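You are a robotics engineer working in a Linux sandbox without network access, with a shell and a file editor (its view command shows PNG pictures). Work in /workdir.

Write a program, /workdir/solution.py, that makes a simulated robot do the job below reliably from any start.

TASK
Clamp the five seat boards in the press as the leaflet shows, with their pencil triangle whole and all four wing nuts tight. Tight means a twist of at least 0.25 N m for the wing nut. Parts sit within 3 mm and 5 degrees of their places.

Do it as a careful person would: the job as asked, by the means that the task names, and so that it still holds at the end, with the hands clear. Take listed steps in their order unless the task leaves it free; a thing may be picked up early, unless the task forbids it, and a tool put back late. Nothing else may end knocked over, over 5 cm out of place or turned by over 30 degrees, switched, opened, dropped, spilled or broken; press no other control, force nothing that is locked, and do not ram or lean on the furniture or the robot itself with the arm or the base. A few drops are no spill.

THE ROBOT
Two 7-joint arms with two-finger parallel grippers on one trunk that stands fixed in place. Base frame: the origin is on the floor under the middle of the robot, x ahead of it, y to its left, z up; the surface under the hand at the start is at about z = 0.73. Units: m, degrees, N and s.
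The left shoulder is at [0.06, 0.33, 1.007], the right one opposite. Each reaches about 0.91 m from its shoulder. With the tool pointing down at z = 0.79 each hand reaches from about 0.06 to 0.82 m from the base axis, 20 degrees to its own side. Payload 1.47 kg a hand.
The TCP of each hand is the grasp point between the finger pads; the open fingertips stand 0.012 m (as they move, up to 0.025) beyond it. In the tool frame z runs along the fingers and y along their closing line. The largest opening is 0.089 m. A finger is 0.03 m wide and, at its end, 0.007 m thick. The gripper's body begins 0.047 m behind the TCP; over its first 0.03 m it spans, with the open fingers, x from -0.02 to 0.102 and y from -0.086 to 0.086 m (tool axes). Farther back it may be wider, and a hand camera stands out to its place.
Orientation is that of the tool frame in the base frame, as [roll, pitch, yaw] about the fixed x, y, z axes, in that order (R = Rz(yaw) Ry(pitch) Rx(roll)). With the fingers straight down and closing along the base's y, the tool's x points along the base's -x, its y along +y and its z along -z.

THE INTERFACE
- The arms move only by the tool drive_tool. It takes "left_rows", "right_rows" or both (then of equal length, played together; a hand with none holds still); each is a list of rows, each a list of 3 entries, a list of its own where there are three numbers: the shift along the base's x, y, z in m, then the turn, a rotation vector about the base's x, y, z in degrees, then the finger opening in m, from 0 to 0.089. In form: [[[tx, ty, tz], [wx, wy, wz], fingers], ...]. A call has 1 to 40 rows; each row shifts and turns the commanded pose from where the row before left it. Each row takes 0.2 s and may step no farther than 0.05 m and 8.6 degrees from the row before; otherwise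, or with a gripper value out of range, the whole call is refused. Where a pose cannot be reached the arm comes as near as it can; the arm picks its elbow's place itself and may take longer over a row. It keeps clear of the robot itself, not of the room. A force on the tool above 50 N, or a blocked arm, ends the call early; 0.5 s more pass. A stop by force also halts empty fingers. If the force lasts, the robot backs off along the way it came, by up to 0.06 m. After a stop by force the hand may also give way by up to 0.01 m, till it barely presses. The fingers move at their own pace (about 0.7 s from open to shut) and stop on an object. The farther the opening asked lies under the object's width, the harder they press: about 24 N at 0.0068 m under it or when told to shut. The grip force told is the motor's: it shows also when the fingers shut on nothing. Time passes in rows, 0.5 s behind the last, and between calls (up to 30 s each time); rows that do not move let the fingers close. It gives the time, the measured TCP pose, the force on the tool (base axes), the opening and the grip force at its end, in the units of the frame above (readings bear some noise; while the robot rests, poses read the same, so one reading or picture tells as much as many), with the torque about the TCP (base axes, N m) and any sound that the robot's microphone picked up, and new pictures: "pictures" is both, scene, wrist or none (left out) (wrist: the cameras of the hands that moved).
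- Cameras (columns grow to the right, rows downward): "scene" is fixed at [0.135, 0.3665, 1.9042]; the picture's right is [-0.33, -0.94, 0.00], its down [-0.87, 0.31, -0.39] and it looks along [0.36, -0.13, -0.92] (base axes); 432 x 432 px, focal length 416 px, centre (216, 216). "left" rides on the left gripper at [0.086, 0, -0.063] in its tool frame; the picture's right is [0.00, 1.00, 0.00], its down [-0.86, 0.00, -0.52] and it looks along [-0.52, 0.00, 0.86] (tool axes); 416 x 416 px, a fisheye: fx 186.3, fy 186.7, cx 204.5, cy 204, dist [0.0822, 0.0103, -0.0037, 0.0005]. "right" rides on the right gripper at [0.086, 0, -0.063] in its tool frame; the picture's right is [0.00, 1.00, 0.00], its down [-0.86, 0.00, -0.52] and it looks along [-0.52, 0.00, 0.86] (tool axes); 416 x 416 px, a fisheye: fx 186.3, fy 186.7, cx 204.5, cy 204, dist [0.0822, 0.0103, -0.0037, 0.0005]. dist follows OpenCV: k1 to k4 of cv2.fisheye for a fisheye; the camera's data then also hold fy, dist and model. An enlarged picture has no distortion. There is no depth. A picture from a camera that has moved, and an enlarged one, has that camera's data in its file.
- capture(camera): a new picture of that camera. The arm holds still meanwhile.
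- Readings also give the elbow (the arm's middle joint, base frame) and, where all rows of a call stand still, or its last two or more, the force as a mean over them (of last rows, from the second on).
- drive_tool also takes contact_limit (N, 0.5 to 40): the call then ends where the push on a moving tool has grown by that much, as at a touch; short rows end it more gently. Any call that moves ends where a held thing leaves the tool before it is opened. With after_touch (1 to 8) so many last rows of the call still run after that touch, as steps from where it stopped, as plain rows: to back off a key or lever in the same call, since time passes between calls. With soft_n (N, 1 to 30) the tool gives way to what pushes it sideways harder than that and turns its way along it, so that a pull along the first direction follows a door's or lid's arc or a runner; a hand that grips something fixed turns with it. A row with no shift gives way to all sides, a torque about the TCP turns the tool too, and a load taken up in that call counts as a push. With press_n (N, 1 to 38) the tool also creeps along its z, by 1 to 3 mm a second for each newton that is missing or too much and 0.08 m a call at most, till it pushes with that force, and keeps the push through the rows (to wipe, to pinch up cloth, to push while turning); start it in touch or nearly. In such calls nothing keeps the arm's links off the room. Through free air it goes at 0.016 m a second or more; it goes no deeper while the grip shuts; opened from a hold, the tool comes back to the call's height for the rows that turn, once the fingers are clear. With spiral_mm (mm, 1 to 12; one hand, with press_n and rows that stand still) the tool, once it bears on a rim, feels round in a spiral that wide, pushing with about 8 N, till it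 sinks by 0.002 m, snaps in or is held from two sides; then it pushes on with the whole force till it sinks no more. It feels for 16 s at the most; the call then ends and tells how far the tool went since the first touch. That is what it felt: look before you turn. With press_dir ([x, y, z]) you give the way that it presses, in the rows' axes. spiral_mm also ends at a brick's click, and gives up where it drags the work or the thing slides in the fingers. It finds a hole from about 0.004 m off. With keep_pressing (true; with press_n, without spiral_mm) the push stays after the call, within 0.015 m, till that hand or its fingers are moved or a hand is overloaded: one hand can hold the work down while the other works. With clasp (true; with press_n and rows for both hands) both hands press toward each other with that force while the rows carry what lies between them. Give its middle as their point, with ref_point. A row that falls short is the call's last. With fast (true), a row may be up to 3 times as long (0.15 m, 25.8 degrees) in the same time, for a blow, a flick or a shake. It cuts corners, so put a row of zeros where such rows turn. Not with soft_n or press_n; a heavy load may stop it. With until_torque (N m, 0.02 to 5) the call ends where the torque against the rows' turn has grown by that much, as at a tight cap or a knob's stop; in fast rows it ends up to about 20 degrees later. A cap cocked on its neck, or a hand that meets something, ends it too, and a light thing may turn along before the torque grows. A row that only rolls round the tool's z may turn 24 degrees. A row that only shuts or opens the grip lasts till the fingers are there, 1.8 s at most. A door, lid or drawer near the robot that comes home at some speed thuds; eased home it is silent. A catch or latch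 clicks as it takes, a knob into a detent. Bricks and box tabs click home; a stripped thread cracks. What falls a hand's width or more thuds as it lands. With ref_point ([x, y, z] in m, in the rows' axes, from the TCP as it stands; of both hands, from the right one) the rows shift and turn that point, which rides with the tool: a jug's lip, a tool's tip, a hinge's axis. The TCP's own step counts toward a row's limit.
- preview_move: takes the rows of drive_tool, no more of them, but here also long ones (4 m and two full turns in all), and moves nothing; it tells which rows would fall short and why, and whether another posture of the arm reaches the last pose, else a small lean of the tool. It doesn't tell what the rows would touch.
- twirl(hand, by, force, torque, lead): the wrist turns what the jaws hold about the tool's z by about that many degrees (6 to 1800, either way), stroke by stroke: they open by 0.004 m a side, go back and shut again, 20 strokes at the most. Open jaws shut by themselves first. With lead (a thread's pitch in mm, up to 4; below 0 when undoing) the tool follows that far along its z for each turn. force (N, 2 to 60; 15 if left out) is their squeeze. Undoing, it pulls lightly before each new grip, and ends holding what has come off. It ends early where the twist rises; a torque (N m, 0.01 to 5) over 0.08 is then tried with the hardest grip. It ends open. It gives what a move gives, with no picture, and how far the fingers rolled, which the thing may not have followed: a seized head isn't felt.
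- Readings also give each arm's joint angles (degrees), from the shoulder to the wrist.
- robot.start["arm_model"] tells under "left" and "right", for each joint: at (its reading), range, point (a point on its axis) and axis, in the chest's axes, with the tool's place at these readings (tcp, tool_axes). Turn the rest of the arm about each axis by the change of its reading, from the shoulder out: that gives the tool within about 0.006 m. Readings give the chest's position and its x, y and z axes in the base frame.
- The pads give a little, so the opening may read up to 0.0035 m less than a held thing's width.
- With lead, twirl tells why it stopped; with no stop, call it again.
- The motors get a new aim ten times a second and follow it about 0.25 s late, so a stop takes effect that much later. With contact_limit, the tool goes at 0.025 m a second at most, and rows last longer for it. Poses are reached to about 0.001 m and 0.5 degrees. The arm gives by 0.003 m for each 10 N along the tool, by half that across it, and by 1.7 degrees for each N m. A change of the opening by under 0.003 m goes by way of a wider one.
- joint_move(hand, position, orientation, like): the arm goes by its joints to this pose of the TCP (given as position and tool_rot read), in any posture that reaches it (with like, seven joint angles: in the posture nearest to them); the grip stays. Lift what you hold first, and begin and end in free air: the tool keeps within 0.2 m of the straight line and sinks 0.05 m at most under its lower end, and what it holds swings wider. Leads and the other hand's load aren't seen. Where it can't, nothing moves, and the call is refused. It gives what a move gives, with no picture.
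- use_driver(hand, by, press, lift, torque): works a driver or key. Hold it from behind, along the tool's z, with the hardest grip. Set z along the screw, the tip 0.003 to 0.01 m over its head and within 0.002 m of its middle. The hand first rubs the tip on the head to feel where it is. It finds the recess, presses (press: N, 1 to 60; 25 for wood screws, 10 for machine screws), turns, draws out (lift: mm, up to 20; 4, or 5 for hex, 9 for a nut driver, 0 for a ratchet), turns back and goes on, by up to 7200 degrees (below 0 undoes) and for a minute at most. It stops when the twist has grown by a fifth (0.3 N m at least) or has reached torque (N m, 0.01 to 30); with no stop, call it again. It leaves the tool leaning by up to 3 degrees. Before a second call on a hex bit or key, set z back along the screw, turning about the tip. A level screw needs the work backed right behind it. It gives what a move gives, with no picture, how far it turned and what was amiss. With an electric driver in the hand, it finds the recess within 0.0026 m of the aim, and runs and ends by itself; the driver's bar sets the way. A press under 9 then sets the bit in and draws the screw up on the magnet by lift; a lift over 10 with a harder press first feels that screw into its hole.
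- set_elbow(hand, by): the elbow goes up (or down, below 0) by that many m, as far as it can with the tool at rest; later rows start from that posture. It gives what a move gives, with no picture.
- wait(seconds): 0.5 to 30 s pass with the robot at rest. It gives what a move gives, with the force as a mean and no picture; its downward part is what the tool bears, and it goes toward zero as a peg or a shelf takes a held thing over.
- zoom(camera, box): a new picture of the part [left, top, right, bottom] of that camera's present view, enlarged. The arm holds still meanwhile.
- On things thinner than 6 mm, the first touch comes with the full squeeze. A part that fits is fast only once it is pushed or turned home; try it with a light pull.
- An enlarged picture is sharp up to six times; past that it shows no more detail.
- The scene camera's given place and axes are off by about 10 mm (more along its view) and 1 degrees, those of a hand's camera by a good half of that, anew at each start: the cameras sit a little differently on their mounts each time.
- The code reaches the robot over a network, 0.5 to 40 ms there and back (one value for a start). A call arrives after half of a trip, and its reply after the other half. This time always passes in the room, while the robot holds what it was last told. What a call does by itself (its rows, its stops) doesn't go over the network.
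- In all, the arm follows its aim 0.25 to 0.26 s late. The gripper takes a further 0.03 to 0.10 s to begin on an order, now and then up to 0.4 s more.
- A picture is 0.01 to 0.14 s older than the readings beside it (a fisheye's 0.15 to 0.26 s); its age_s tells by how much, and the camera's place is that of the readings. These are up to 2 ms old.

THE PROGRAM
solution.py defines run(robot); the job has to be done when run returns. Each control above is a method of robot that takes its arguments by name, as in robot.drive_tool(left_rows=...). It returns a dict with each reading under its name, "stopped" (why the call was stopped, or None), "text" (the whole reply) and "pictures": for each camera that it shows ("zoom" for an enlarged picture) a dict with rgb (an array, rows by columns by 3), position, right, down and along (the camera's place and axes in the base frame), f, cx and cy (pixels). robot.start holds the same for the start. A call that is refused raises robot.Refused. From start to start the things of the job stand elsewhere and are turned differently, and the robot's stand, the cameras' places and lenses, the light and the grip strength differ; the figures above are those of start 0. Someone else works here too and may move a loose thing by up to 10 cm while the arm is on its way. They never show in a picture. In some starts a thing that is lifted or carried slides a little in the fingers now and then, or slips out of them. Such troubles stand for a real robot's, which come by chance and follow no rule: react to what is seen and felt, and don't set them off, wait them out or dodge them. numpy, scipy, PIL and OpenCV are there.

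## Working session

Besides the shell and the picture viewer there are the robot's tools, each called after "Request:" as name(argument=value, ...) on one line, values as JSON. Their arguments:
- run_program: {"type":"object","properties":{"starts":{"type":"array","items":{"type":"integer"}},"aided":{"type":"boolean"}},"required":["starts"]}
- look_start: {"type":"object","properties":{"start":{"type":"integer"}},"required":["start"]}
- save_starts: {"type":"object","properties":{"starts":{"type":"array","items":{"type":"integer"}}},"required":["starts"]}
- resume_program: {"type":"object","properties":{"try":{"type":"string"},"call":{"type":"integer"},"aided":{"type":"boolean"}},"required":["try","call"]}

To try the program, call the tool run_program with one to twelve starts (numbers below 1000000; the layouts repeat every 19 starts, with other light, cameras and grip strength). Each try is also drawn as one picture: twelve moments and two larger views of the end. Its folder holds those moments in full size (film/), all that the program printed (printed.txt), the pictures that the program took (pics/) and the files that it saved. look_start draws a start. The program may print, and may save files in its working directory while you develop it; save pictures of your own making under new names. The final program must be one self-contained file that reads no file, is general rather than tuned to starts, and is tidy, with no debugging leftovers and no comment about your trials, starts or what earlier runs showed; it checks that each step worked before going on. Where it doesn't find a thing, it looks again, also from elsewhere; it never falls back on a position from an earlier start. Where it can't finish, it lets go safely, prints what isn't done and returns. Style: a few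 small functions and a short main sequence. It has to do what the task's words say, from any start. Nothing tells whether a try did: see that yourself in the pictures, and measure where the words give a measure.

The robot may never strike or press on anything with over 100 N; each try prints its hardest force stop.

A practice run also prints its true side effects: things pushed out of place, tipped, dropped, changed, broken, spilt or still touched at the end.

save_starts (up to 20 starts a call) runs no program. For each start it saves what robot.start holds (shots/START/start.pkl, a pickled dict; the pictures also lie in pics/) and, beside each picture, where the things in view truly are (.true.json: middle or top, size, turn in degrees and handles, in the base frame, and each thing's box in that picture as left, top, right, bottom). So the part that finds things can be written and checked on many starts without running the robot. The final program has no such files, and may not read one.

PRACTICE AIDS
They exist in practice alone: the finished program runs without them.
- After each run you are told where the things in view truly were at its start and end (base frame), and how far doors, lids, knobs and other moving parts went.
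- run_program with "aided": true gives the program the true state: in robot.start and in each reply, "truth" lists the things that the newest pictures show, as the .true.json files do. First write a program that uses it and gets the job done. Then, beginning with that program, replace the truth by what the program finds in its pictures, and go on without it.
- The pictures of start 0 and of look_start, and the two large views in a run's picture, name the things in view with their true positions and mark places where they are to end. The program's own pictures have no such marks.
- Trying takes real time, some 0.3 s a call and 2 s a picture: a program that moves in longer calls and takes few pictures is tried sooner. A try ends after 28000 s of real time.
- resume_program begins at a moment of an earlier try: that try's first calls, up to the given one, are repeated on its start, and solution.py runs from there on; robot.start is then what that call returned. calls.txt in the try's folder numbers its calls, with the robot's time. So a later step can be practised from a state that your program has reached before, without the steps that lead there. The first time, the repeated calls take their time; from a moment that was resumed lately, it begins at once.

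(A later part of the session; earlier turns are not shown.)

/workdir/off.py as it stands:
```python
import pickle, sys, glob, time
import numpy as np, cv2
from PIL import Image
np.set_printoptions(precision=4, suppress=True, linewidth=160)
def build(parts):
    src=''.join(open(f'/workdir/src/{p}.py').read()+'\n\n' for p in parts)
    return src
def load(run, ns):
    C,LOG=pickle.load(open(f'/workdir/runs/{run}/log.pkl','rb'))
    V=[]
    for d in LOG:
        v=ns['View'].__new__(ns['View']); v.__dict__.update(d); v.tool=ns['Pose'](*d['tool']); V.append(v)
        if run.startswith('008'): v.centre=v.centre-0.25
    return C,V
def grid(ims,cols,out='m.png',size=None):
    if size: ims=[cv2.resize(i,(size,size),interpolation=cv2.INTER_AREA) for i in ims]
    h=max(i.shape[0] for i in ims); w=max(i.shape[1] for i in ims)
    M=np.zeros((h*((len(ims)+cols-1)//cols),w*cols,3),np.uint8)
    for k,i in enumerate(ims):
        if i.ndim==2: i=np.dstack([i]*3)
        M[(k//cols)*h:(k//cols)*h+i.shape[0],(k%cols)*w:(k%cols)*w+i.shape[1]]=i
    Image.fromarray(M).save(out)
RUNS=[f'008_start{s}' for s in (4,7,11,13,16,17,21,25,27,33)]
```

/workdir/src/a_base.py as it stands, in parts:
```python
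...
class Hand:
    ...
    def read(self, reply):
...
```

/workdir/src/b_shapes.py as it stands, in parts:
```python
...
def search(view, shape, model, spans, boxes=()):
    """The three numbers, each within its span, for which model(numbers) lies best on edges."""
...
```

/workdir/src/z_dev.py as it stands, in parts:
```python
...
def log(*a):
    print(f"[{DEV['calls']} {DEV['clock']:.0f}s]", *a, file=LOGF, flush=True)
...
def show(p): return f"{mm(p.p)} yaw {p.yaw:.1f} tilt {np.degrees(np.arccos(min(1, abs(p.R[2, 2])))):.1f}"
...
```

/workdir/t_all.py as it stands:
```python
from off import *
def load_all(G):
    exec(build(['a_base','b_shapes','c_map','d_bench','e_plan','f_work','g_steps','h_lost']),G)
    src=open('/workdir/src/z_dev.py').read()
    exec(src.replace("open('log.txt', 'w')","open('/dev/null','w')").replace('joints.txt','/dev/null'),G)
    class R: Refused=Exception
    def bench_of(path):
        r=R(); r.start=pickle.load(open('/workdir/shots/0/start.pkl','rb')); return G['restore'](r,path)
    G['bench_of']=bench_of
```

Request:
run_program(starts=[203,204,206,207,208,209,210,211])

```text
start 203: the program ran to its end; ended at 1401 s after 664 calls; force stops 0; side effects: none; picture: runs/027_start203/film.png
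truly, at the start (base frame, m): seat board middle [0.66, 0.52, 0.74], turned -1.0 degrees; seat board middle [0.886, 0.508, 0.74], turned 128.0 degrees; seat board middle [0.424, 0.303, 0.74], turned -48.0 degrees; seat board middle [0.731, 0.516, 0.74], turned -177.0 degrees; seat board middle [0.578, 0.477, 0.74], turned -4.0 degrees; wedge block middle [0.405, -0.358, 0.753], turned -53.0 degrees; clamping bar middle [0.66, -0.093, 0.743], turned 1.0 degrees; clamping bar middle [0.657, -0.147, 0.743], turned 0.0 degrees; thick washer middle [0.423, -0.237, 0.734], turned 136.0 degrees; thick washer middle [0.569, -0.297, 0.734], turned -132.0 degrees; thick washer middle [0.446, 0.043, 0.734], turned -11.0 degrees; thick washer middle [0.748, -0.241, 0.734], turned -49.0 degrees; wing nut middle [0.553, -0.218, 0.741], turned 163.0 degrees; wing nut middle [0.857, -0.106, 0.741], turned -84.0 degrees; wing nut middle [0.437, -0.122, 0.741], turned 86.0 degrees; wing nut middle [0.659, -0.248, 0.741], turned -61.0 degrees
truly, at the end (base frame, m): seat board middle [0.645, 0.248, 0.762], turned -90.0 degrees; seat board middle [0.644, 0.206, 0.762], turned -90.0 degrees; seat board middle [0.644, 0.162, 0.762], turned -90.0 degrees; seat board middle [0.644, 0.116, 0.762], turned -90.0 degrees; seat board middle [0.644, 0.074, 0.762], turned -90.0 degrees; wedge block middle [0.644, 0.037, 0.775], turned -90.0 degrees; clamping bar middle [0.72, 0.146, 0.785], turned -90.0 degrees; clamping bar middle [0.569, 0.146, 0.785], turned 90.0 degrees; thick washer middle [0.72, 0.298, 0.802], turned -156.0 degrees; thick washer middle [0.72, -0.005, 0.802], turned -105.0 degrees; thick washer middle [0.57, 0.299, 0.802], turned 17.0 degrees; thick washer middle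 [0.569, -0.006, 0.802], turned -14.0 degrees; wing nut middle [0.72, -0.005, 0.816], turned -178.0 degrees; wing nut middle [0.57, -0.005, 0.816], turned 108.0 degrees; wing nut middle [0.72, 0.299, 0.817], turned 174.0 degrees; wing nut middle [0.57, 0.299, 0.817], turned 178.0 degrees
done 1393.4

start 204: the program ran to its end; ended at 1501 s after 743 calls; force stops 0; side effects: none; picture: runs/027_start204/film.png
truly, at the start (base frame, m): seat board middle [0.664, 0.48, 0.74], turned 2.0 degrees; seat board middle [0.9, 0.493, 0.74], turned -123.0 degrees; seat board middle [0.317, 0.432, 0.74], turned -37.0 degrees; seat board middle [0.733, 0.472, 0.74], turned 180.0 degrees; seat board middle [0.539, 0.484, 0.74], turned 30.0 degrees; wedge block middle [0.662, -0.416, 0.753], turned 81.0 degrees; clamping bar middle [0.587, -0.081, 0.743], turned 6.0 degrees; clamping bar middle [0.405, -0.169, 0.743], turned 180.0 degrees; thick washer middle [0.774, -0.35, 0.734], turned -91.0 degrees; thick washer middle [0.864, -0.121, 0.734], turned -43.0 degrees; thick washer middle [0.48, 0.044, 0.734], turned -162.0 degrees; thick washer middle [0.767, -0.28, 0.734], turned -42.0 degrees; wing nut middle [0.395, -0.333, 0.741], turned -122.0 degrees; wing nut middle [0.644, -0.202, 0.741], turned 25.0 degrees; wing nut middle [0.804, -0.128, 0.741], turned -166.0 degrees; wing nut middle [0.516, -0.243, 0.741], turned 167.0 degrees
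truly, at the end (base frame, m): seat board middle [0.645, 0.248, 0.762], turned -90.0 degrees; seat board middle [0.644, 0.206, 0.762], turned -90.0 degrees; seat board middle [0.644, 0.162, 0.762], turned -90.0 degrees; seat board middle [0.644, 0.116, 0.762], turned -90.0 degrees; seat board middle [0.644, 0.074, 0.762], turned -90.0 degrees; wedge block middle [0.647, 0.036, 0.775], turned 90.0 degrees; clamping bar middle [0.569, 0.146, 0.785], turned 90.0 degrees; clamping bar middle [0.721, 0.146, 0.785], turned 90.0 degrees; thick washer middle [0.571, -0.005, 0.802], turned 13.0 degrees; thick washer middle [0.721, 0.299, 0.802], turned -109.0 degrees; wing nut middle [0.57, 0.299, 0.817], turned -11.0 degrees; wing nut middle [0.72, -0.005, 0.816], turned -2.0 degrees; wing nut middle [0.57, -0.005, 0.816], turned -172.0 degrees; wing nut middle [0.72, 0.299, 0.817], turned 174.0 degrees; back post middle [0.533, -0.623, 0.744], turned -90.0 degrees
T 5 wedge is not where it was; T 16 SLIP; done 1493.8

start 206: the program ran to its end; ended at 1462 s after 722 calls; force stops 0; side effects: none; picture: runs/027_start206/film.png
truly, at the start (base frame, m): seat board middle [0.658, 0.413, 0.74], turned -4.0 degrees; seat board middle [0.915, 0.436, 0.74], turned -13.0 degrees; seat board middle [0.398, 0.242, 0.74], turned -101.0 degrees; seat board middle [0.765, 0.434, 0.74], turned 166.0 degrees; seat board middle [0.532, 0.433, 0.74], turned 12.0 degrees; wedge block middle [0.921, -0.284, 0.753], turned 135.0 degrees; clamping bar middle [0.669, -0.187, 0.743], turned 1.0 degrees; clamping bar middle [0.644, -0.254, 0.743], turned -1.0 degrees; thick washer middle [0.477, -0.077, 0.734], turned -158.0 degrees; thick washer middle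 [0.827, -0.425, 0.734], turned -112.0 degrees; thick washer middle [0.41, -0.014, 0.734], turned 67.0 degrees; thick washer middle [0.332, -0.182, 0.734], turned -156.0 degrees; wing nut middle [0.41, -0.124, 0.741], turned 108.0 degrees; wing nut middle [0.688, -0.354, 0.741], turned 106.0 degrees; wing nut middle [0.478, -0.381, 0.741], turned -148.0 degrees; wing nut middle [0.581, -0.31, 0.741], turned 57.0 degrees
truly, at the end (base frame, m): seat board middle [0.645, 0.148, 0.762], turned -90.0 degrees; seat board middle [0.644, 0.106, 0.762], turned -90.0 degrees; seat board middle [0.646, 0.062, 0.762], turned -90.0 degrees; seat board middle [0.644, 0.016, 0.762], turned -90.0 degrees; seat board middle [0.644, -0.026, 0.762], turned -90.0 degrees; wedge block middle [0.643, -0.063, 0.775], turned 90.0 degrees; clamping bar middle [0.72, 0.047, 0.785], turned -90.0 degrees; clamping bar middle [0.571, 0.048, 0.785], turned 90.0 degrees; thick washer middle [0.72, -0.105, 0.802], turned 174.0 degrees; thick washer middle [0.571, -0.106, 0.802], turned -88.0 degrees; thick washer middle [0.719, 0.199, 0.802], turned 102.0 degrees; thick washer middle [0.57, 0.199, 0.802], turned -127.0 degrees; wing nut middle [0.72, 0.199, 0.817], turned 171.0 degrees; wing nut middle [0.57, -0.105, 0.816], turned 147.0 degrees; wing nut middle [0.72, -0.105, 0.816], turned -171.0 degrees; wing nut middle [0.57, 0.199, 0.817], turned 95.0 degrees
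T 5 right hand falls short of its goal; done 1454.9

start 207: the program ran to its end; ended at 1331 s after 650 calls; force stops 0; side effects: none; picture: runs/027_start207/film.png
truly, at the start (base frame, m): seat board middle [0.661, 0.385, 0.74], turned -2.0 degrees; seat board middle [0.844, 0.394, 0.74], turned -169.0 degrees; seat board middle [0.399, 0.181, 0.74], turned -17.0 degrees; seat board middle [0.75, 0.351, 0.74], turned -180.0 degrees; seat board middle [0.568, 0.406, 0.74], turned -13.0 degrees; wedge block middle [0.392, -0.301, 0.753], turned 57.0 degrees; clamping bar middle [0.657, -0.181, 0.743], turned 0.0 degrees; clamping bar middle [0.772, -0.471, 0.743], turned 5.0 degrees; thick washer middle [0.552, -0.477, 0.734], turned 100.0 degrees; thick washer middle [0.642, -0.268, 0.734], turned -132.0 degrees; thick washer middle [0.712, -0.313, 0.734], turned 147.0 degrees; thick washer middle [0.713, -0.233, 0.734], turned -81.0 degrees; wing nut middle [0.446, -0.024, 0.741], turned 105.0 degrees; wing nut middle [0.749, -0.381, 0.741], turned -8.0 degrees; wing nut middle [0.457, -0.224, 0.741], turned 102.0 degrees; wing nut middle [0.549, -0.368, 0.741], turned -6.0 degrees
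truly, at the end (base frame, m): seat board middle [0.645, 0.148, 0.762], turned -90.0 degrees; seat board middle [0.644, 0.106, 0.762], turned -90.0 degrees; seat board middle [0.644, 0.062, 0.762], turned -90.0 degrees; seat board middle [0.645, 0.016, 0.762], turned -90.0 degrees; seat board middle [0.644, -0.026, 0.762], turned -90.0 degrees; wedge block middle [0.646, -0.063, 0.775], turned 90.0 degrees; clamping bar middle [0.571, 0.046, 0.785], turned 90.0 degrees; clamping bar middle [0.719, 0.046, 0.785], turned 90.0 degrees; thick washer middle [0.72, 0.199, 0.802], turned 143.0 degrees; thick washer middle [0.571, 0.199, 0.802], turned -88.0 degrees; thick washer middle [0.721, -0.106, 0.802], turned 167.0 degrees; thick washer middle [0.571, -0.105, 0.802], turned -72.0 degrees; wing nut middle [0.57, 0.199, 0.817], turned 169.0 degrees; wing nut middle [0.57, -0.105, 0.816], turned -54.0 degrees; wing nut middle [0.72, 0.199, 0.817], turned 156.0 degrees; wing nut middle [0.72, -0.105, 0.816], turned -18.0 degrees
done 1323.1

start 208: the program ran to its end; ended at 865 s after 594 calls; force stops 0; side effects: none; picture: runs/027_start208/film.png
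truly, at the start (base frame, m): seat board middle [0.651, 0.432, 0.74], turned 1.0 degrees; seat board middle [0.873, 0.459, 0.74], turned -29.0 degrees; seat board middle [0.343, 0.39, 0.74], turned 120.0 degrees; seat board middle [0.726, 0.381, 0.74], turned 175.0 degrees; seat board middle [0.535, 0.378, 0.74], turned -3.0 degrees; wedge block middle [0.783, -0.467, 0.753], turned -62.0 degrees; clamping bar middle [0.639, -0.16, 0.743], turned -1.0 degrees; clamping bar middle [0.64, -0.369, 0.743], turned 94.0 degrees; thick washer middle [0.731, -0.328, 0.734], turned 73.0 degrees; thick washer middle [0.403, -0.277, 0.734], turned 60.0 degrees; thick washer middle [0.706, -0.257, 0.734], turned -34.0 degrees; thick washer middle [0.578, -0.277, 0.734], turned 131.0 degrees; wing nut middle [0.335, -0.191, 0.741], turned 3.0 degrees; wing nut middle [0.4, -0.169, 0.741], turned 80.0 degrees; wing nut middle [0.909, -0.353, 0.741], turned -148.0 degrees; wing nut middle [0.744, -0.208, 0.741], turned 173.0 degrees
truly, at the end (base frame, m): seat board middle [0.644, 0.148, 0.762], turned -90.0 degrees; seat board middle [0.645, 0.106, 0.762], turned -90.0 degrees; seat board middle [0.645, 0.062, 0.762], turned -90.0 degrees; seat board middle [0.645, 0.016, 0.762], turned -90.0 degrees; seat board middle [0.645, -0.026, 0.762], turned -90.0 degrees; wedge block middle [0.646, -0.063, 0.775], turned -90.0 degrees; clamping bar middle [0.639, -0.16, 0.743], turned -1.0 degrees; clamping bar middle [0.64, -0.369, 0.743], turned 94.0 degrees; thick washer middle [0.731, -0.328, 0.734], turned 73.0 degrees; thick washer middle [0.403, -0.277, 0.734], turned 60.0 degrees; thick washer middle [0.706, -0.257, 0.734], turned -34.0 degrees; thick washer middle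 [0.578, -0.277, 0.734], turned 131.0 degrees; wing nut middle [0.335, -0.191, 0.741], turned 3.0 degrees; wing nut middle [0.4, -0.169, 0.741], turned 80.0 degrees; wing nut middle [0.909, -0.353, 0.741], turned -148.0 degrees; wing nut middle [0.744, -0.208, 0.741], turned 173.0 degrees
T 1 board 2 does not lie as it was left; T 2 SLIP; T 2 SLIP; T 3 SLIP; T 5 wedge is not seen in its place; T 6 bar is not where it was; T 6 bar is not where it was; T 6 bar is not where it was; T 6 bar is not where it was; T 6 bar is not where it was; T 6 bar is not where it was; Not finished: the bar is not where it was.
Not yet in place: bar, bar, washer, washer, washer, washer, wing nut, wing nut, wing nut, wing nut. The wing nuts are not yet tight.

start 209: the program ran to its end; ended at 1486 s after 710 calls; force stops 0; side effects: none; picture: runs/027_start209/film.png
truly, at the start (base frame, m): seat board middle [0.654, 0.53, 0.74], turned 6.0 degrees; seat board middle [0.807, 0.588, 0.74], turned -3.0 degrees; seat board middle [0.404, 0.156, 0.74], turned -169.0 degrees; seat board middle [0.726, 0.536, 0.74], turned 180.0 degrees; seat board middle [0.467, 0.523, 0.74], turned -125.0 degrees; wedge block middle [0.908, -0.217, 0.753], turned 23.0 degrees; clamping bar middle [0.657, -0.031, 0.743], turned 0.0 degrees; clamping bar middle [0.74, -0.094, 0.743], turned 3.0 degrees; thick washer middle [0.759, -0.163, 0.734], turned 165.0 degrees; thick washer middle [0.454, -0.012, 0.734], turned -164.0 degrees; thick washer middle [0.42, -0.174, 0.734], turned -110.0 degrees; thick washer middle [0.584, -0.332, 0.734], turned -67.0 degrees; wing nut middle [0.333, -0.017, 0.741], turned 95.0 degrees; wing nut middle [0.61, -0.252, 0.741], turned -63.0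 degrees; wing nut middle [0.492, -0.127, 0.741], turned 174.0 degrees; wing nut middle [0.398, -0.236, 0.741], turned 53.0 degrees
truly, at the end (base frame, m): seat board middle [0.644, 0.298, 0.762], turned -90.0 degrees; seat board middle [0.644, 0.256, 0.762], turned -90.0 degrees; seat board middle [0.644, 0.212, 0.762], turned -90.0 degrees; seat board middle [0.644, 0.166, 0.762], turned -90.0 degrees; seat board middle [0.644, 0.124, 0.762], turned -90.0 degrees; wedge block middle [0.646, 0.086, 0.775], turned 90.0 degrees; clamping bar middle [0.72, 0.198, 0.785], turned -90.0 degrees; clamping bar middle [0.571, 0.198, 0.785], turned 90.0 degrees; thick washer middle [0.569, 0.045, 0.802], turned -169.0 degrees; thick washer middle [0.721, 0.349, 0.802], turned -107.0 degrees; thick washer middle [0.57, 0.349, 0.802], turned 23.0 degrees; wing nut middle [0.72, 0.349, 0.817], turned 176.0 degrees; wing nut middle [0.57, 0.045, 0.816], turned -5.0 degrees; wing nut middle [0.72, 0.045, 0.816], turned 120.0 degrees; wing nut middle [0.57, 0.349, 0.817], turned 167.0 degrees; back post middle [0.533, -0.573, 0.744], turned -90.0 degrees
T 4 SLIP; T 11 SLIP; done 1479.0

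start 210: the program ran to its end; ended at 1436 s after 1096 calls; force stops 0; side effects: none; picture: runs/027_start210/film.png
truly, at the start (base frame, m): seat board middle [0.669, 0.453, 0.74], turned -1.0 degrees; seat board middle [0.801, 0.498, 0.74], turned -173.0 degrees; seat board middle [0.385, 0.447, 0.74], turned -35.0 degrees; seat board middle [0.733, 0.472, 0.74], turned 180.0 degrees; seat board middle [0.567, 0.513, 0.74], turned -7.0 degrees; wedge block middle [0.733, -0.251, 0.753], turned 18.0 degrees; clamping bar middle [0.622, -0.081, 0.743], turned 5.0 degrees; clamping bar middle [0.664, -0.154, 0.743], turned 2.0 degrees; thick washer middle [0.357, 0.066, 0.734], turned 41.0 degrees; thick washer middle [0.532, -0.255, 0.734], turned -33.0 degrees; thick washer middle [0.55, -0.332, 0.734], turned -12.0 degrees; thick washer middle [0.879, -0.116, 0.734], turned -41.0 degrees; wing nut middle [0.622, -0.381, 0.741], turned -176.0 degrees; wing nut middle [0.622, -0.223, 0.741], turned -135.0 degrees; wing nut middle [0.32, -0.108, 0.741], turned -34.0 degrees; wing nut middle [0.841, -0.308, 0.741], turned -25.0 degrees
truly, at the end (base frame, m): seat board middle [0.645, 0.248, 0.762], turned -90.0 degrees; seat board middle [0.645, 0.206, 0.762], turned -90.0 degrees; seat board middle [0.644, 0.162, 0.762], turned -90.0 degrees; seat board middle [0.644, 0.116, 0.762], turned -90.0 degrees; seat board middle [0.644, 0.074, 0.762], turned -90.0 degrees; wedge block middle [0.647, 0.037, 0.775], turned 90.0 degrees; clamping bar middle [0.721, 0.147, 0.785], turned -90.0 degrees; clamping bar middle [0.57, 0.146, 0.785], turned 90.0 degrees; thick washer middle [0.72, 0.3, 0.802], turned 85.0 degrees; thick washer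 middle [0.569, 0.299, 0.802], turned 35.0 degrees; thick washer middle [0.721, -0.005, 0.802], turned 3.0 degrees; thick washer middle [0.419, 0.12, 0.734], turned 158.0 degrees; wing nut middle [0.622, -0.381, 0.741], turned -176.0 degrees; wing nut middle [0.622, -0.223, 0.741], turned -135.0 degrees; wing nut middle [0.32, -0.108, 0.741], turned -34.0 degrees; wing nut middle [0.841, -0.308, 0.741], turned -25.0 degrees
T 7 bar is not seen in its place; T 11 no washer is within reach; T 11 no washer is within reach; T 11 no washer is within reach; T 11 no washer is within reach; T 11 no washer is within reach; T 11 no washer is within reach; Not finished: no washer is within reach.
Not yet in place: washer, wing nut, wing nut, wing nut, wing nut. The wing nuts are not yet tight.

start 211: the program ran to its end; ended at 1362 s after 664 calls; force stops 0; side effects: none; picture: runs/027_start211/film.png
truly, at the start (base frame, m): seat board middle [0.657, 0.408, 0.74], turned -3.0 degrees; seat board middle [0.885, 0.414, 0.74], turned 29.0 degrees; seat board middle [0.43, 0.095, 0.74], turned 24.0 degrees; seat board middle [0.745, 0.394, 0.74], turned -179.0 degrees; seat board middle [0.485, 0.345, 0.74], turned 10.0 degrees; wedge block middle [0.692, -0.379, 0.753], turned -89.0 degrees; clamping bar middle [0.645, -0.196, 0.743], turned -3.0 degrees; clamping bar middle [0.822, -0.284, 0.743], turned -8.0 degrees; thick washer middle [0.546, -0.373, 0.734], turned -96.0 degrees; thick washer middle [0.422, -0.164, 0.734], turned 124.0 degrees; thick washer middle [0.495, -0.253, 0.734], turned -4.0 degrees; thick washer middle [0.365, -0.266, 0.734], turned 72.0 degrees; wing nut middle [0.774, -0.442, 0.741], turned -110.0 degrees;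 wing nut middle [0.334, -0.33, 0.741], turned 176.0 degrees; wing nut middle [0.532, -0.436, 0.741], turned -152.0 degrees; wing nut middle [0.6, -0.443, 0.741], turned -16.0 degrees
truly, at the end (base frame, m): seat board middle [0.645, 0.148, 0.762], turned -90.0 degrees; seat board middle [0.646, 0.106, 0.762], turned -90.0 degrees; seat board middle [0.645, 0.062, 0.762], turned -90.0 degrees; seat board middle [0.644, 0.016, 0.762], turned -90.0 degrees; seat board middle [0.646, -0.026, 0.762], turned -90.0 degrees; wedge block middle [0.646, -0.063, 0.775], turned -90.0 degrees; clamping bar middle [0.571, 0.046, 0.785], turned 90.0 degrees; clamping bar middle [0.72, 0.047, 0.785], turned 90.0 degrees; thick washer middle [0.571, -0.105, 0.802], turned -72.0 degrees; thick washer middle [0.72, -0.105, 0.802], turned -4.0 degrees; wing nut middle [0.57, -0.105, 0.816], turned 148.0 degrees; wing nut middle [0.72, 0.199, 0.817], turned 167.0 degrees; wing nut middle [0.57, 0.199, 0.817], turned -131.0 degrees; wing nut middle [0.72, -0.105, 0.816], turned -25.0 degrees; back post middle [0.533, -0.723, 0.744], turned -90.0 degrees
done 1354.7
```

```bash
cd /workdir; grep -n "" runs/027_start208/log.txt | grep -A14 "STEP 6" | head -34 | cut -c1-190; echo; grep -B22 -A8 -m1 "no washer is within" runs/027_start210/log.txt | cut -c1-200
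```

```text
175:[432 625s] STEP 6 bar
176:[432 625s] TAKE bar left pitch 0 at [55.6, 0.0, 38.4] open 0.048 skew 0 from [495.0, 660.7, 730.0] yaw -0.0 tilt 0.0 [720.3, 46.8, 772.0] yaw 90.1 tilt 0.0
177:[437 632s] sighted False bar 0.21 [499.7, 665.1, 730.0] yaw -0.4 tilt 0.0
178:[437 632s] TROUBLE the bar is not where it was @ assemble lay put_in fetch take still_there
179:[448 648s]    rolls [np.float64(0.63), np.float64(0.66)] 2
180:[448 648s] HUNT bar [495.0, 660.7, 750.0] 0.31 0.79 [396.4, 821.2, 766.4] yaw 79.9 tilt 36.1 None
181:[450 659s] survey left (0.76, 0.52) 0 15
182:[454 662s] examine bar 0.67 [497.6, 660.7, 730.0] yaw -0.1 tilt 0.0
183:[454 662s] survey left (0.45, 0.42) 0 16
184:[457 666s] sighted False bar 0.16 [504.6, 666.4, 730.0] yaw 0.1 tilt 0.0
185:[457 666s] survey left [0.495  0.6607 0.743 ] 0 15
186:[459 669s] survey left (0.76, 0.52) 0 15
187:[463 672s] examine bar 0.70 [528.6, 660.4, 730.0] yaw -0.1 tilt 0.0
188:[463 672s] survey left (0.45, 0.42) 0 16
189:[463 672s] STEP 6 bar
190:[463 672s] TAKE bar left pitch 0 at [55.6, 0.0, 38.4] open 0.048 skew 0 from [528.6, 660.4, 730.0] yaw -0.1 tilt 0.0 [720.3, 46.8, 772.0] yaw 90.1 tilt 0.0
191:[467 677s] sighted False bar 0.15 [523.7, 663.6, 730.0] yaw 0.1 tilt 0.0
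192:[467 677s] TROUBLE the bar is not where it was @ assemble lay put_in fetch take still_there
193:[478 691s]    rolls [np.float64(0.67), np.float64(0.6)] 2
194:[478 691s] HUNT bar [528.6, 660.4, 750.0] 0.33 0.74 [401.5, 824.4, 743.4] yaw -91.8 tilt 52.8 None
195:[480 703s] survey left (0.76, 0.52) 0 15
196:[484 706s] examine bar 0.68 [528.6, 660.7, 730.0] yaw -0.1 tilt 0.0
197:[484 706s] survey left (0.45, 0.42) 0 16
198:[487 710s] sighted False bar 0.12 [520.5, 666.0, 730.0] yaw 0.2 tilt 0.0
199:[487 710s] survey left [0.5286 0.6604 0.743 ] 0 15
200:[489 713s] survey left (0.76, 0.52) 0 15
201:[493 716s] examine bar 0.68 [493.7, 660.9, 730.0] yaw -0.1 tilt 0.0
202:[493 716s] survey left (0.45, 0.42) 0 16
203:[493 716s] STEP 6 bar
204:[493 716s] TAKE bar left pitch 0 at [55.6, 0.0, 38.4] open 0.048 skew 0 from [493.7, 660.9, 730.0] yaw -0.1 tilt 0.0 [720.3, 46.8, 772.0] yaw 90.1 tilt 0.0
205:[497 721s] sighted False bar 0.17 [499.4, 665.1, 730.0] yaw -0.3 tilt 0.0
206:[497 721s] TROUBLE the bar is not where it was @ assemble lay put_in fetch take still_there
207:[508 735s]    rolls [np.float64(0.62), np.float64(0.71)] 2
208:[508 735s] HUNT bar [493.7, 660.9, 750.0] 0.35 0.8 [398.1, 821.4, 763.5] yaw -100.5 tilt 29.0 None

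[490 777s] sighted True washer 1.00 [421.2, 120.0, 730.0] yaw -150.0 tilt 0.0
[490 777s] RELAY washer left pitch 0 at [-0.0, -0.0, 26.1] open 0.044 skew 0 from [421.2, 120.0, 730.0] yaw -150.0 tilt 0.0 [420.0, 120.0, 730.0] yaw -150.0 tilt 0.0
[492 778s] sighted True washer 1.00 [420.7, 120.1, 730.0] yaw -150.0 tilt 0.0
[495 781s] sighted True washer 1.00 [420.7, 120.3, 730.0] yaw -150.0 tilt 0.0
[499 785s]    in hand 1.0 [0.6, -0.6, 0.7] [-0.   -0.67 -0.  ] moved 0.3 washer 1.00 [420.9, 119.6, 759.2] yaw -149.9 tilt 0.6
[501 788s]    stop: stopped in row 5 (left hand): touch; the c
[501 788s]    lowered [0.1, 0.1, 3.9] [ 0.6 -0.2 -0.6]
[504 790s] sighted True washer 1.00 [420.1, 119.7, 730.0] yaw -150.0 tilt 0.0
[504 790s] RELAY washer left pitch 0 at [-0.0, -0.0, 26.1] open 0.044 skew 0 from [420.1, 119.7, 730.0] yaw -150.0 tilt 0.0 [420.0, 120.0, 730.0] yaw -150.0 tilt 0.0
[506 792s] sighted True washer 1.00 [420.4, 120.0, 730.0] yaw -150.0 tilt 0.0
[509 795s] sighted True washer 1.00 [420.2, 120.1, 730.0] yaw -150.0 tilt 0.0
[512 798s]    in hand 1.0 [0.3, -0.3, 0.5] [-0.   -0.84 -0.  ] moved 0.2 washer 1.00 [420.5, 119.7, 757.8] yaw -149.9 tilt 0.9
[514 800s]    stop: stopped in row 5 (left hand): touch; the c
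[514 800s]    lowered [0.4, -0.7, 3.7] [-0.1  0.1  0.1]
[517 802s] sighted True washer 1.00 [421.2, 119.6, 730.0] yaw -150.0 tilt 0.0
[517 802s] RELAY washer left pitch 0 at [-0.0, -0.0, 26.1] open 0.044 skew 0 from [421.2, 119.6, 730.0] yaw -150.0 tilt 0.0 [420.0, 120.0, 730.0] yaw -150.0 tilt 0.0
[519 804s] sighted True washer 1.00 [420.3, 119.2, 730.0] yaw -150.0 tilt 0.0
[522 807s] sighted True washer 1.00 [420.3, 119.4, 730.0] yaw -150.0 tilt 0.0
[525 810s]    in hand 1.0 [0.4, -0.4, 0.7] [-0.   -0.62 -0.  ] moved 0.2 washer 1.00 [421.8, 119.3, 758.7] yaw -149.9 tilt 0.6
[527 813s]    stop: stopped in row 5 (left hand): touch; the c
[527 813s]    lowered [0.2, -0.3, 3.9] [-0.4  0.9  1.2]
[530 815s] sighted True washer 1.00 [420.1, 119.7, 730.0] yaw -150.0 tilt 0.0
[530 815s] TROUBLE no washer is within reach @ assemble lay put_in fetch
[535 821s] survey left [0.6454 0.1467 0.73  ] 0 16
[535 821s] STEP 11 washer
[535 821s] RELAY washer left pitch 0 at [-0.0, -0.0, 26.1] open 0.044 skew 0 from [420.1, 119.7, 730.0] yaw -150.0 tilt 0.0 [420.0, 120.0, 730.0] yaw -150.0 tilt 0.0
[537 839s] sighted True washer 1.00 [420.4, 119.4, 730.0] yaw -150.0 tilt 0.0
[540 842s] sighted True washer 1.00 [420.4, 119.4, 730.0] yaw -150.0 tilt 0.0
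[544 846s]    in hand 1.0 [0.2, -0.2, 0.7] [ 0.   -0.83 -0.  ] moved 0.4 washer 1.00 [420.1, 120.2, 758.1] yaw -149.8 tilt 0.7
[546 848s]    stop: stopped in row 5 (left hand): touch; the c
[546 848s]    lowered [-0.0, 0.5, 3.8] [-0.2  1.2  0.6]
```

```bash
cd /workdir && grep -B12 -A60 -m1 "bar is not seen" runs/027_start210/log.txt | grep -v "sighted True washer\|stop:" | cut -c1-200; cat > t_x.py <<'E'
from t_all import *
load_all(globals())
b=bench_of('runs/027_start210/state/step11.pkl')
for p in b.parts: print(p.kind.name, show(p.pose), p.placed)
E
python t_x.py
```

```text
[309 440s] STEP 7 bar
[309 440s] TAKE bar right pitch 16 at [30.5, 0.0, 41.9] open 0.048 skew 0 from [663.5, -153.6, 730.0] yaw 1.6 tilt 0.0 [570.4, 146.5, 772.0] yaw 90.1 tilt 0.0
[311 446s] UNWIND left [-146.7   43.5  135.   133.1  -29.3   81.8    1.9] [360.6, 480.4, 1017.3]
[312 449s]    -> [-26.9 -27.7   0.2 134.3   0.   73.7 -26.9] [359.9, 480.4, 1020.2]
[316 453s] sighted True bar 1.00 [663.4, -154.0, 730.0] yaw 1.6 tilt 0.0
[320 456s] sighted True bar 1.00 [663.6, -154.1, 730.0] yaw 1.6 tilt 0.0
[326 475s]    in hand 1.0 [-0.0, 2.4, -1.9] [-0.   -0.44  0.  ] moved 0.7 bar 1.00 [568.1, 149.0, 838.8] yaw 90.3 tilt 0.4
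[328 478s]    dipped 0.36 [0.9 1.4 0.6] [1.3, -0.3, 0.8] [-0.6  0.1  0.1]
[329 483s]    dipped 0.0 [ 0.7  0.4 -2.3] [-0.6, 0.0, -1.4] [ 0.6 -0.2 -0.2]
[330 486s]    lowered [-0.3, -0.7, -0.8] [ 0.3 -0.8 -0.8]
[334 488s] sighted True bar 0.56 [564.6, 145.4, 772.0] yaw 93.6 tilt 0.0
[334 488s] TROUBLE the bar is not seen in its place @ assemble lay put_in
[346 510s]    rolls [np.float64(0.91), np.float64(0.95)] 2
[346 510s] HUNT bar [564.6, 145.4, 750.0] 0.76 0.96 [569.9, 146.2, 799.4] yaw -89.7 tilt 0.6 None
[348 521s] survey left [0.5646 0.1454 0.785 ] 0 16
[348 521s] STEP 8 washer
[348 521s] TAKE washer left pitch 0 at [0.0, 0.0, 26.1] open 0.044 skew 0 from [356.8, 66.7, 730.0] yaw -14.5 tilt 0.0 [720.1, 298.8, 798.0] yaw 30.1 tilt 0.0
[358 544s]    in hand 1.0 [0.5, 0.0, 0.9] [ 0.   -0.62 -0.  ] moved 0.5 washer 1.00 [720.1, 299.0, 840.6] yaw 30.3 tilt 0.7
[360 548s]    lowered [-0.6, 0.9, -0.1] [ 0.9  0.8 -0.7]
[363 550s] STEP 9 washer
[363 550s] TAKE washer right pitch 8 at [3.5, 0.9, 28.0] open 0.044 skew 0 from [550.0, -331.9, 730.0] yaw -14.6 tilt 0.0 [720.7, -5.2, 798.0] yaw 10.1 tilt 0.0
[374 573s]    in hand 0.96 [0.7, 0.3, 0.9] [ 0.   -0.83  0.  ] moved 0.3 washer 0.96 [720.5, -3.7, 842.9] yaw 10.1 tilt 0.5
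[376 576s]    lowered [0.5, -0.8, 16.8] [-0.5  0.  -0.6]
[377 586s]    spiral [1.3, 0.3, -1.1] [-2.   0.1  2.9]
[378 587s]    lowered [0.2, -0.2, -1.7] [-4.8 -2.3  5.3]
[381 591s] STEP 10 washer
[381 591s] RELAY washer right pitch 0 at [-0.0, 0.0, 26.1] open 0.044 skew 0 from [531.5, -254.3, 730.0] yaw -14.5 tilt 0.0 [460.0, -0.0, 730.0] yaw 0.0 tilt 0.0
[391 608s]    in hand 0.96 [1.1, 0.6, 0.9] [-0.  -0.6  0. ] moved 0.5 washer 0.96 [461.0, 0.8, 760.6] yaw -0.2 tilt 0.7
[393 610s]    lowered [0.7, 0.3, 4.0] [ 0.1 -0.3 -0.1]
[396 612s] TAKE washer left pitch 0 at [0.0, 0.0, 26.1] open 0.044 skew 0 from [461.1, 0.7, 730.0] yaw 0.0 tilt 0.0 [570.1, 298.5, 798.0] yaw 60.1 tilt 0.0
[408 640s]    in hand 0.91 [0.6, 0.2, 0.6] [ 0.   -0.57  0.  ] moved 0.3 washer 0.91 [570.0, 297.4, 842.1] yaw 59.7 tilt 0.7
[410 642s]    lowered [0.3, 0.2, 16.8] [-0.1 -0.6 -0.5]
[411 660s]    spiral [-0.6, -0.5, -0.9] [ 1.8 -0.5  5. ]
[412 661s]    lowered [-0.2, 0.3, -1.1] [1.7 0.7 8.6]
[415 664s] STEP 11 washer
[415 664s] RELAY washer right pitch 40 at [-5.8, 1.5, 30.6] open 0.044 skew 0 from [879.3, -115.7, 730.0] yaw 14.5 tilt 0.0 [460.0, 40.0, 730.0] yaw 120.0 tilt 0.0
[417 680s] UNWIND left [ -5.5 -29.3 -17.  134.   -8.5  74.4 -18.3] [361.5, 478.9, 1022.0]
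[418 681s]    -> [-27.  -28.    0.3 134.6   0.2  73.4 -27. ] [359.9, 479.6, 1019.3]
[428 706s]    in hand 1.0 [-0.1, 0.4, 2.1] [ 0.   -0.35 -0.  ] moved 0.4 washer 1.00 [459.5, 41.7, 759.8] yaw 119.9 tilt 0.6
[430 708s]    lowered [-0.0, -0.2, 4.3] [0.5 0.4 0.5]
[433 710s] RELAY washer left pitch 0 at [-0.0, -0.0, 26.1] open 0.044 skew 0 from [460.3, 40.3, 730.0] yaw 120.0 tilt 0.0 [460.0, 120.0, 730.0] yaw 180.0 tilt 0.0
[435 716s] UNWIND right [-142.9   46.2  133.5  132.1  -31.5   84.5    4.4] [359.3, -479.9, 1022.0]
[436 719s]    -> [-27.4 -27.8   0.6 134.3   0.3  73.7 -27. ] [359.6, -480.4, 1020.5]
[444 731s]    in hand 1.0 [0.5, -0.1, 0.6] [-0.   -0.77 -0.  ] moved 0.2 washer 1.00 [461.9, 120.0, 758.9] yaw 180.0 tilt 0.3
[446 734s]    lowered [-0.5, 0.8, 4.0] [-0.7 -0.1  0.9]
[449 736s] RELAY washer left pitch 0 at [-0.0, -0.0, 26.1] open 0.044 skew 0 from [459.9, 120.4, 730.0] yaw 180.0 tilt 0.0 [420.0, 120.0, 730.0] yaw -150.0 tilt 0.0
board 4 [644.5, 116.0, 752.0] yaw 0.2 tilt 0.0 True
board 1 [644.6, 247.8, 752.0] yaw 0.2 tilt 0.0 True
board 5 [644.7, 74.1, 752.0] yaw 0.2 tilt 0.0 True
board 2 [645.1, 205.9, 752.0] yaw 0.2 tilt 0.0 True
board 3 [644.6, 162.0, 752.0] yaw 0.2 tilt 0.0 True
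bar [722.0, 146.0, 772.0] yaw -89.9 tilt 0.0 True
wing nut [320.7, -109.1, 730.0] yaw 146.5 tilt 0.0 False
wing nut [621.5, -380.3, 730.0] yaw -175.9 tilt 0.0 False
wing nut [621.1, -222.3, 730.0] yaw 45.3 tilt 0.0 False
washer [720.7, -5.4, 798.0] yaw 10.2 tilt 0.0 True
washer [568.9, 298.2, 798.0] yaw 60.1 tilt 0.0 True
bar [569.6, 146.1, 773.4] yaw -89.7 tilt 0.6 True
wedge [646.1, 36.8, 752.0] yaw -179.9 tilt 0.0 True
wing nut [840.9, -307.8, 730.0] yaw 155.1 tilt 0.0 False
washer [419.9, 119.4, 730.0] yaw -150.0 tilt 0.0 False
washer [719.9, 299.5, 798.0] yaw 30.1 tilt 0.0 True
```

```bash
cd /workdir && grep -h -B1 "is not seen in its place" runs/02[4-9]*/log.txt | grep sighted | cut -c1-120; python - <<'E'
import cv2,glob,numpy as np
ims=[cv2.imread(f) for p in ('027_start210/fits/0334','024_start205/fits/0440','024_start202/fits/0528') for f in glob.glob(f'runs/{p}*')]
import re
L=open('runs/027_start208/log.txt').read()
c=int(re.search(r'\[(\d+) \d+s\] TROUBLE the wedge is not seen',L)[1]); print(c)
ims+=[cv2.imread(f) for f in glob.glob(f'runs/027_start208/fits/{c:04d}*')]
w=max(i.shape[1] for i in ims)
im=np.vstack([np.pad(i,((0,0),(0,w-i.shape[1]),(0,0))) for i in ims])
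cv2.imwrite('m.png',cv2.resize(im,None,fx=0.8,fy=0.8,interpolation=cv2.INTER_AREA))
E
```

```text
[528 763s] sighted True washer 0.68 [575.0, -2.4, 798.0] yaw 19.9 tilt 0.0
[440 611s] sighted True bar 0.99 [570.9, 149.7, 772.0] yaw -90.6 tilt 0.0
[420 598s] sighted False wedge 0.03 [646.7, -62.9, 752.0] yaw -0.6 tilt 0.0
[334 488s] sighted True bar 0.56 [564.6, 145.4, 772.0] yaw 93.6 tilt 0.0
420
```

View /workdir/m.png

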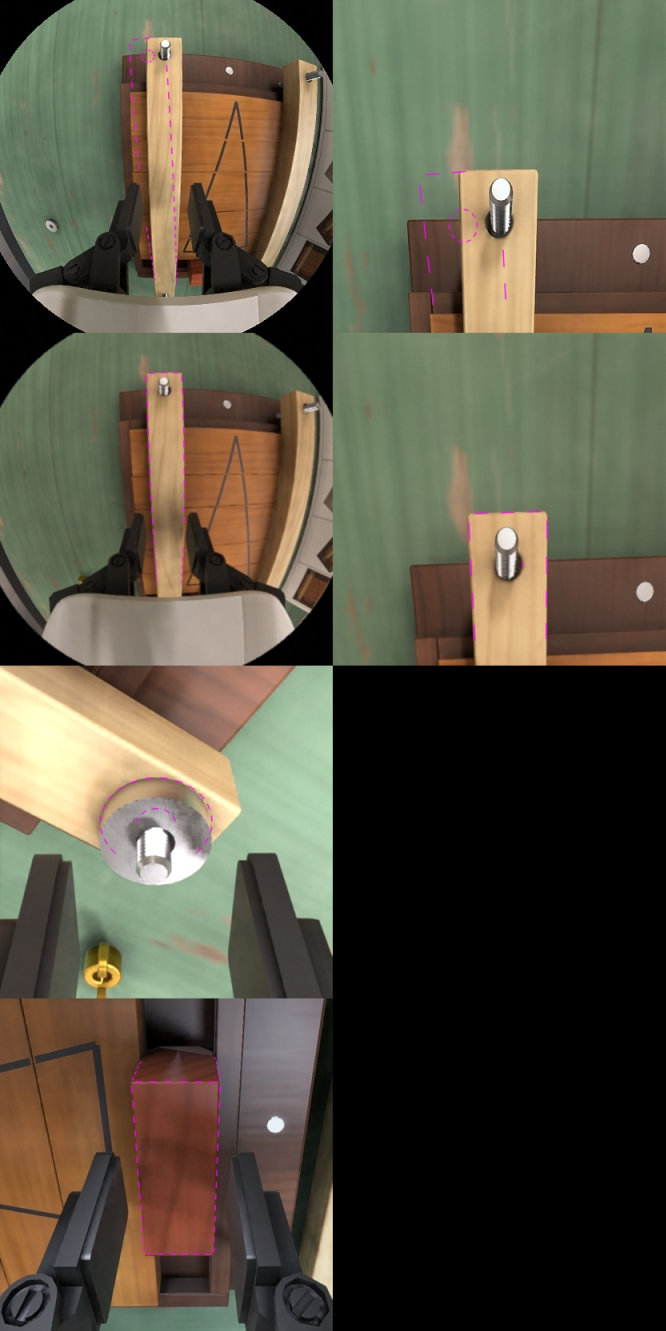

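```bash
cd /workdir && ls runs/027_start208/pics | head -8; ls runs/027_start208/pics | wc -l; cat > t_g.py <<'E'
import cv2,glob,numpy as np,json,sys
def ratios(rgb):
    logs=np.log(rgb+3.0); return logs[...,::2]-logs[...,1:2]
def green(f):
    rgb=cv2.imread(f)[...,::-1]
    px=cv2.resize(rgb,(52,52),interpolation=cv2.INTER_AREA).reshape(-1,3); lit=ratios(px[px[:,1]>30])
    return np.median(lit[np.argsort(lit.max(1))[:len(lit)//6]],0)
for r in sys.argv[1:]:
    for cam in ('left','right'):
        F=sorted(glob.glob(f'runs/{r}/pics/*_{cam}.png')); G=np.array([green(f) for f in F])
        print(r,cam,len(F),'first',G[0].round(2),'pcts',np.percentile(G,[5,25,50,75,95],axis=0).T.round(2).tolist())
    F=sorted(glob.glob(f'runs/{r}/pics/*zoom*.png')); G=np.array([green(f) for f in F])
    print(r,'zoom',len(F),np.percentile(G,[5,25,50,75,95],axis=0).T.round(2).tolist())
E
python t_g.py 027_start208 027_start210 024_start201 027_start203
```

```text
000_left.json
000_left.png
000_right.json
000_right.png
000_scene.json
000_scene.png
006_left.json
006_left.png
622
027_start208 left 82 first [-0.18 -0.17] pcts [[-0.18, -0.17, -0.16, -0.14, -0.12], [-0.26, -0.22, -0.19, -0.19, -0.17]]
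027_start208 right 29 first [-0.22 -0.14] pcts [[-0.25, -0.24, -0.23, -0.23, -0.21], [-0.16, -0.16, -0.14, -0.14, -0.12]]
027_start208 zoom 199 [[-0.25, -0.19, -0.15, -0.13, -0.09], [-0.29, -0.24, -0.19, -0.15, -0.09]]
027_start210 left 53 first [-0.17 -0.21] pcts [[-0.17, -0.17, -0.16, -0.14, -0.13], [-0.23, -0.22, -0.22, -0.21, -0.2]]
027_start210 right 17 first [-0.2  -0.21] pcts [[-0.21, -0.21, -0.2, -0.2, -0.2], [-0.22, -0.22, -0.22, -0.21, -0.2]]
027_start210 zoom 319 [[-0.21, -0.18, -0.18, -0.17, -0.12], [-0.23, -0.22, -0.22, -0.22, -0.2]]
024_start201 left 42 first [-0.18 -0.24] pcts [[-0.2, -0.18, -0.17, -0.17, -0.16], [-0.27, -0.26, -0.26, -0.25, -0.24]]
024_start201 right 34 first [-0.03 -0.31] pcts [[-0.04, -0.03, -0.03, -0.02, 0.0], [-0.35, -0.34, -0.34, -0.33, -0.32]]
024_start201 zoom 166 [[-0.19, -0.18, -0.05, -0.03, 0.01], [-0.35, -0.33, -0.27, -0.26, -0.22]]
027_start203 left 45 first [-0.16 -0.23] pcts [[-0.18, -0.17, -0.17, -0.16, -0.16], [-0.24, -0.23, -0.22, -0.21, -0.2]]
027_start203 right 17 first [-0.16 -0.22] pcts [[-0.21, -0.18, -0.18, -0.17, -0.17], [-0.23, -0.23, -0.22, -0.22, -0.21]]
027_start203 zoom 129 [[-0.21, -0.19, -0.17, -0.17, -0.15], [-0.24, -0.24, -0.22, -0.21, -0.19]]
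```

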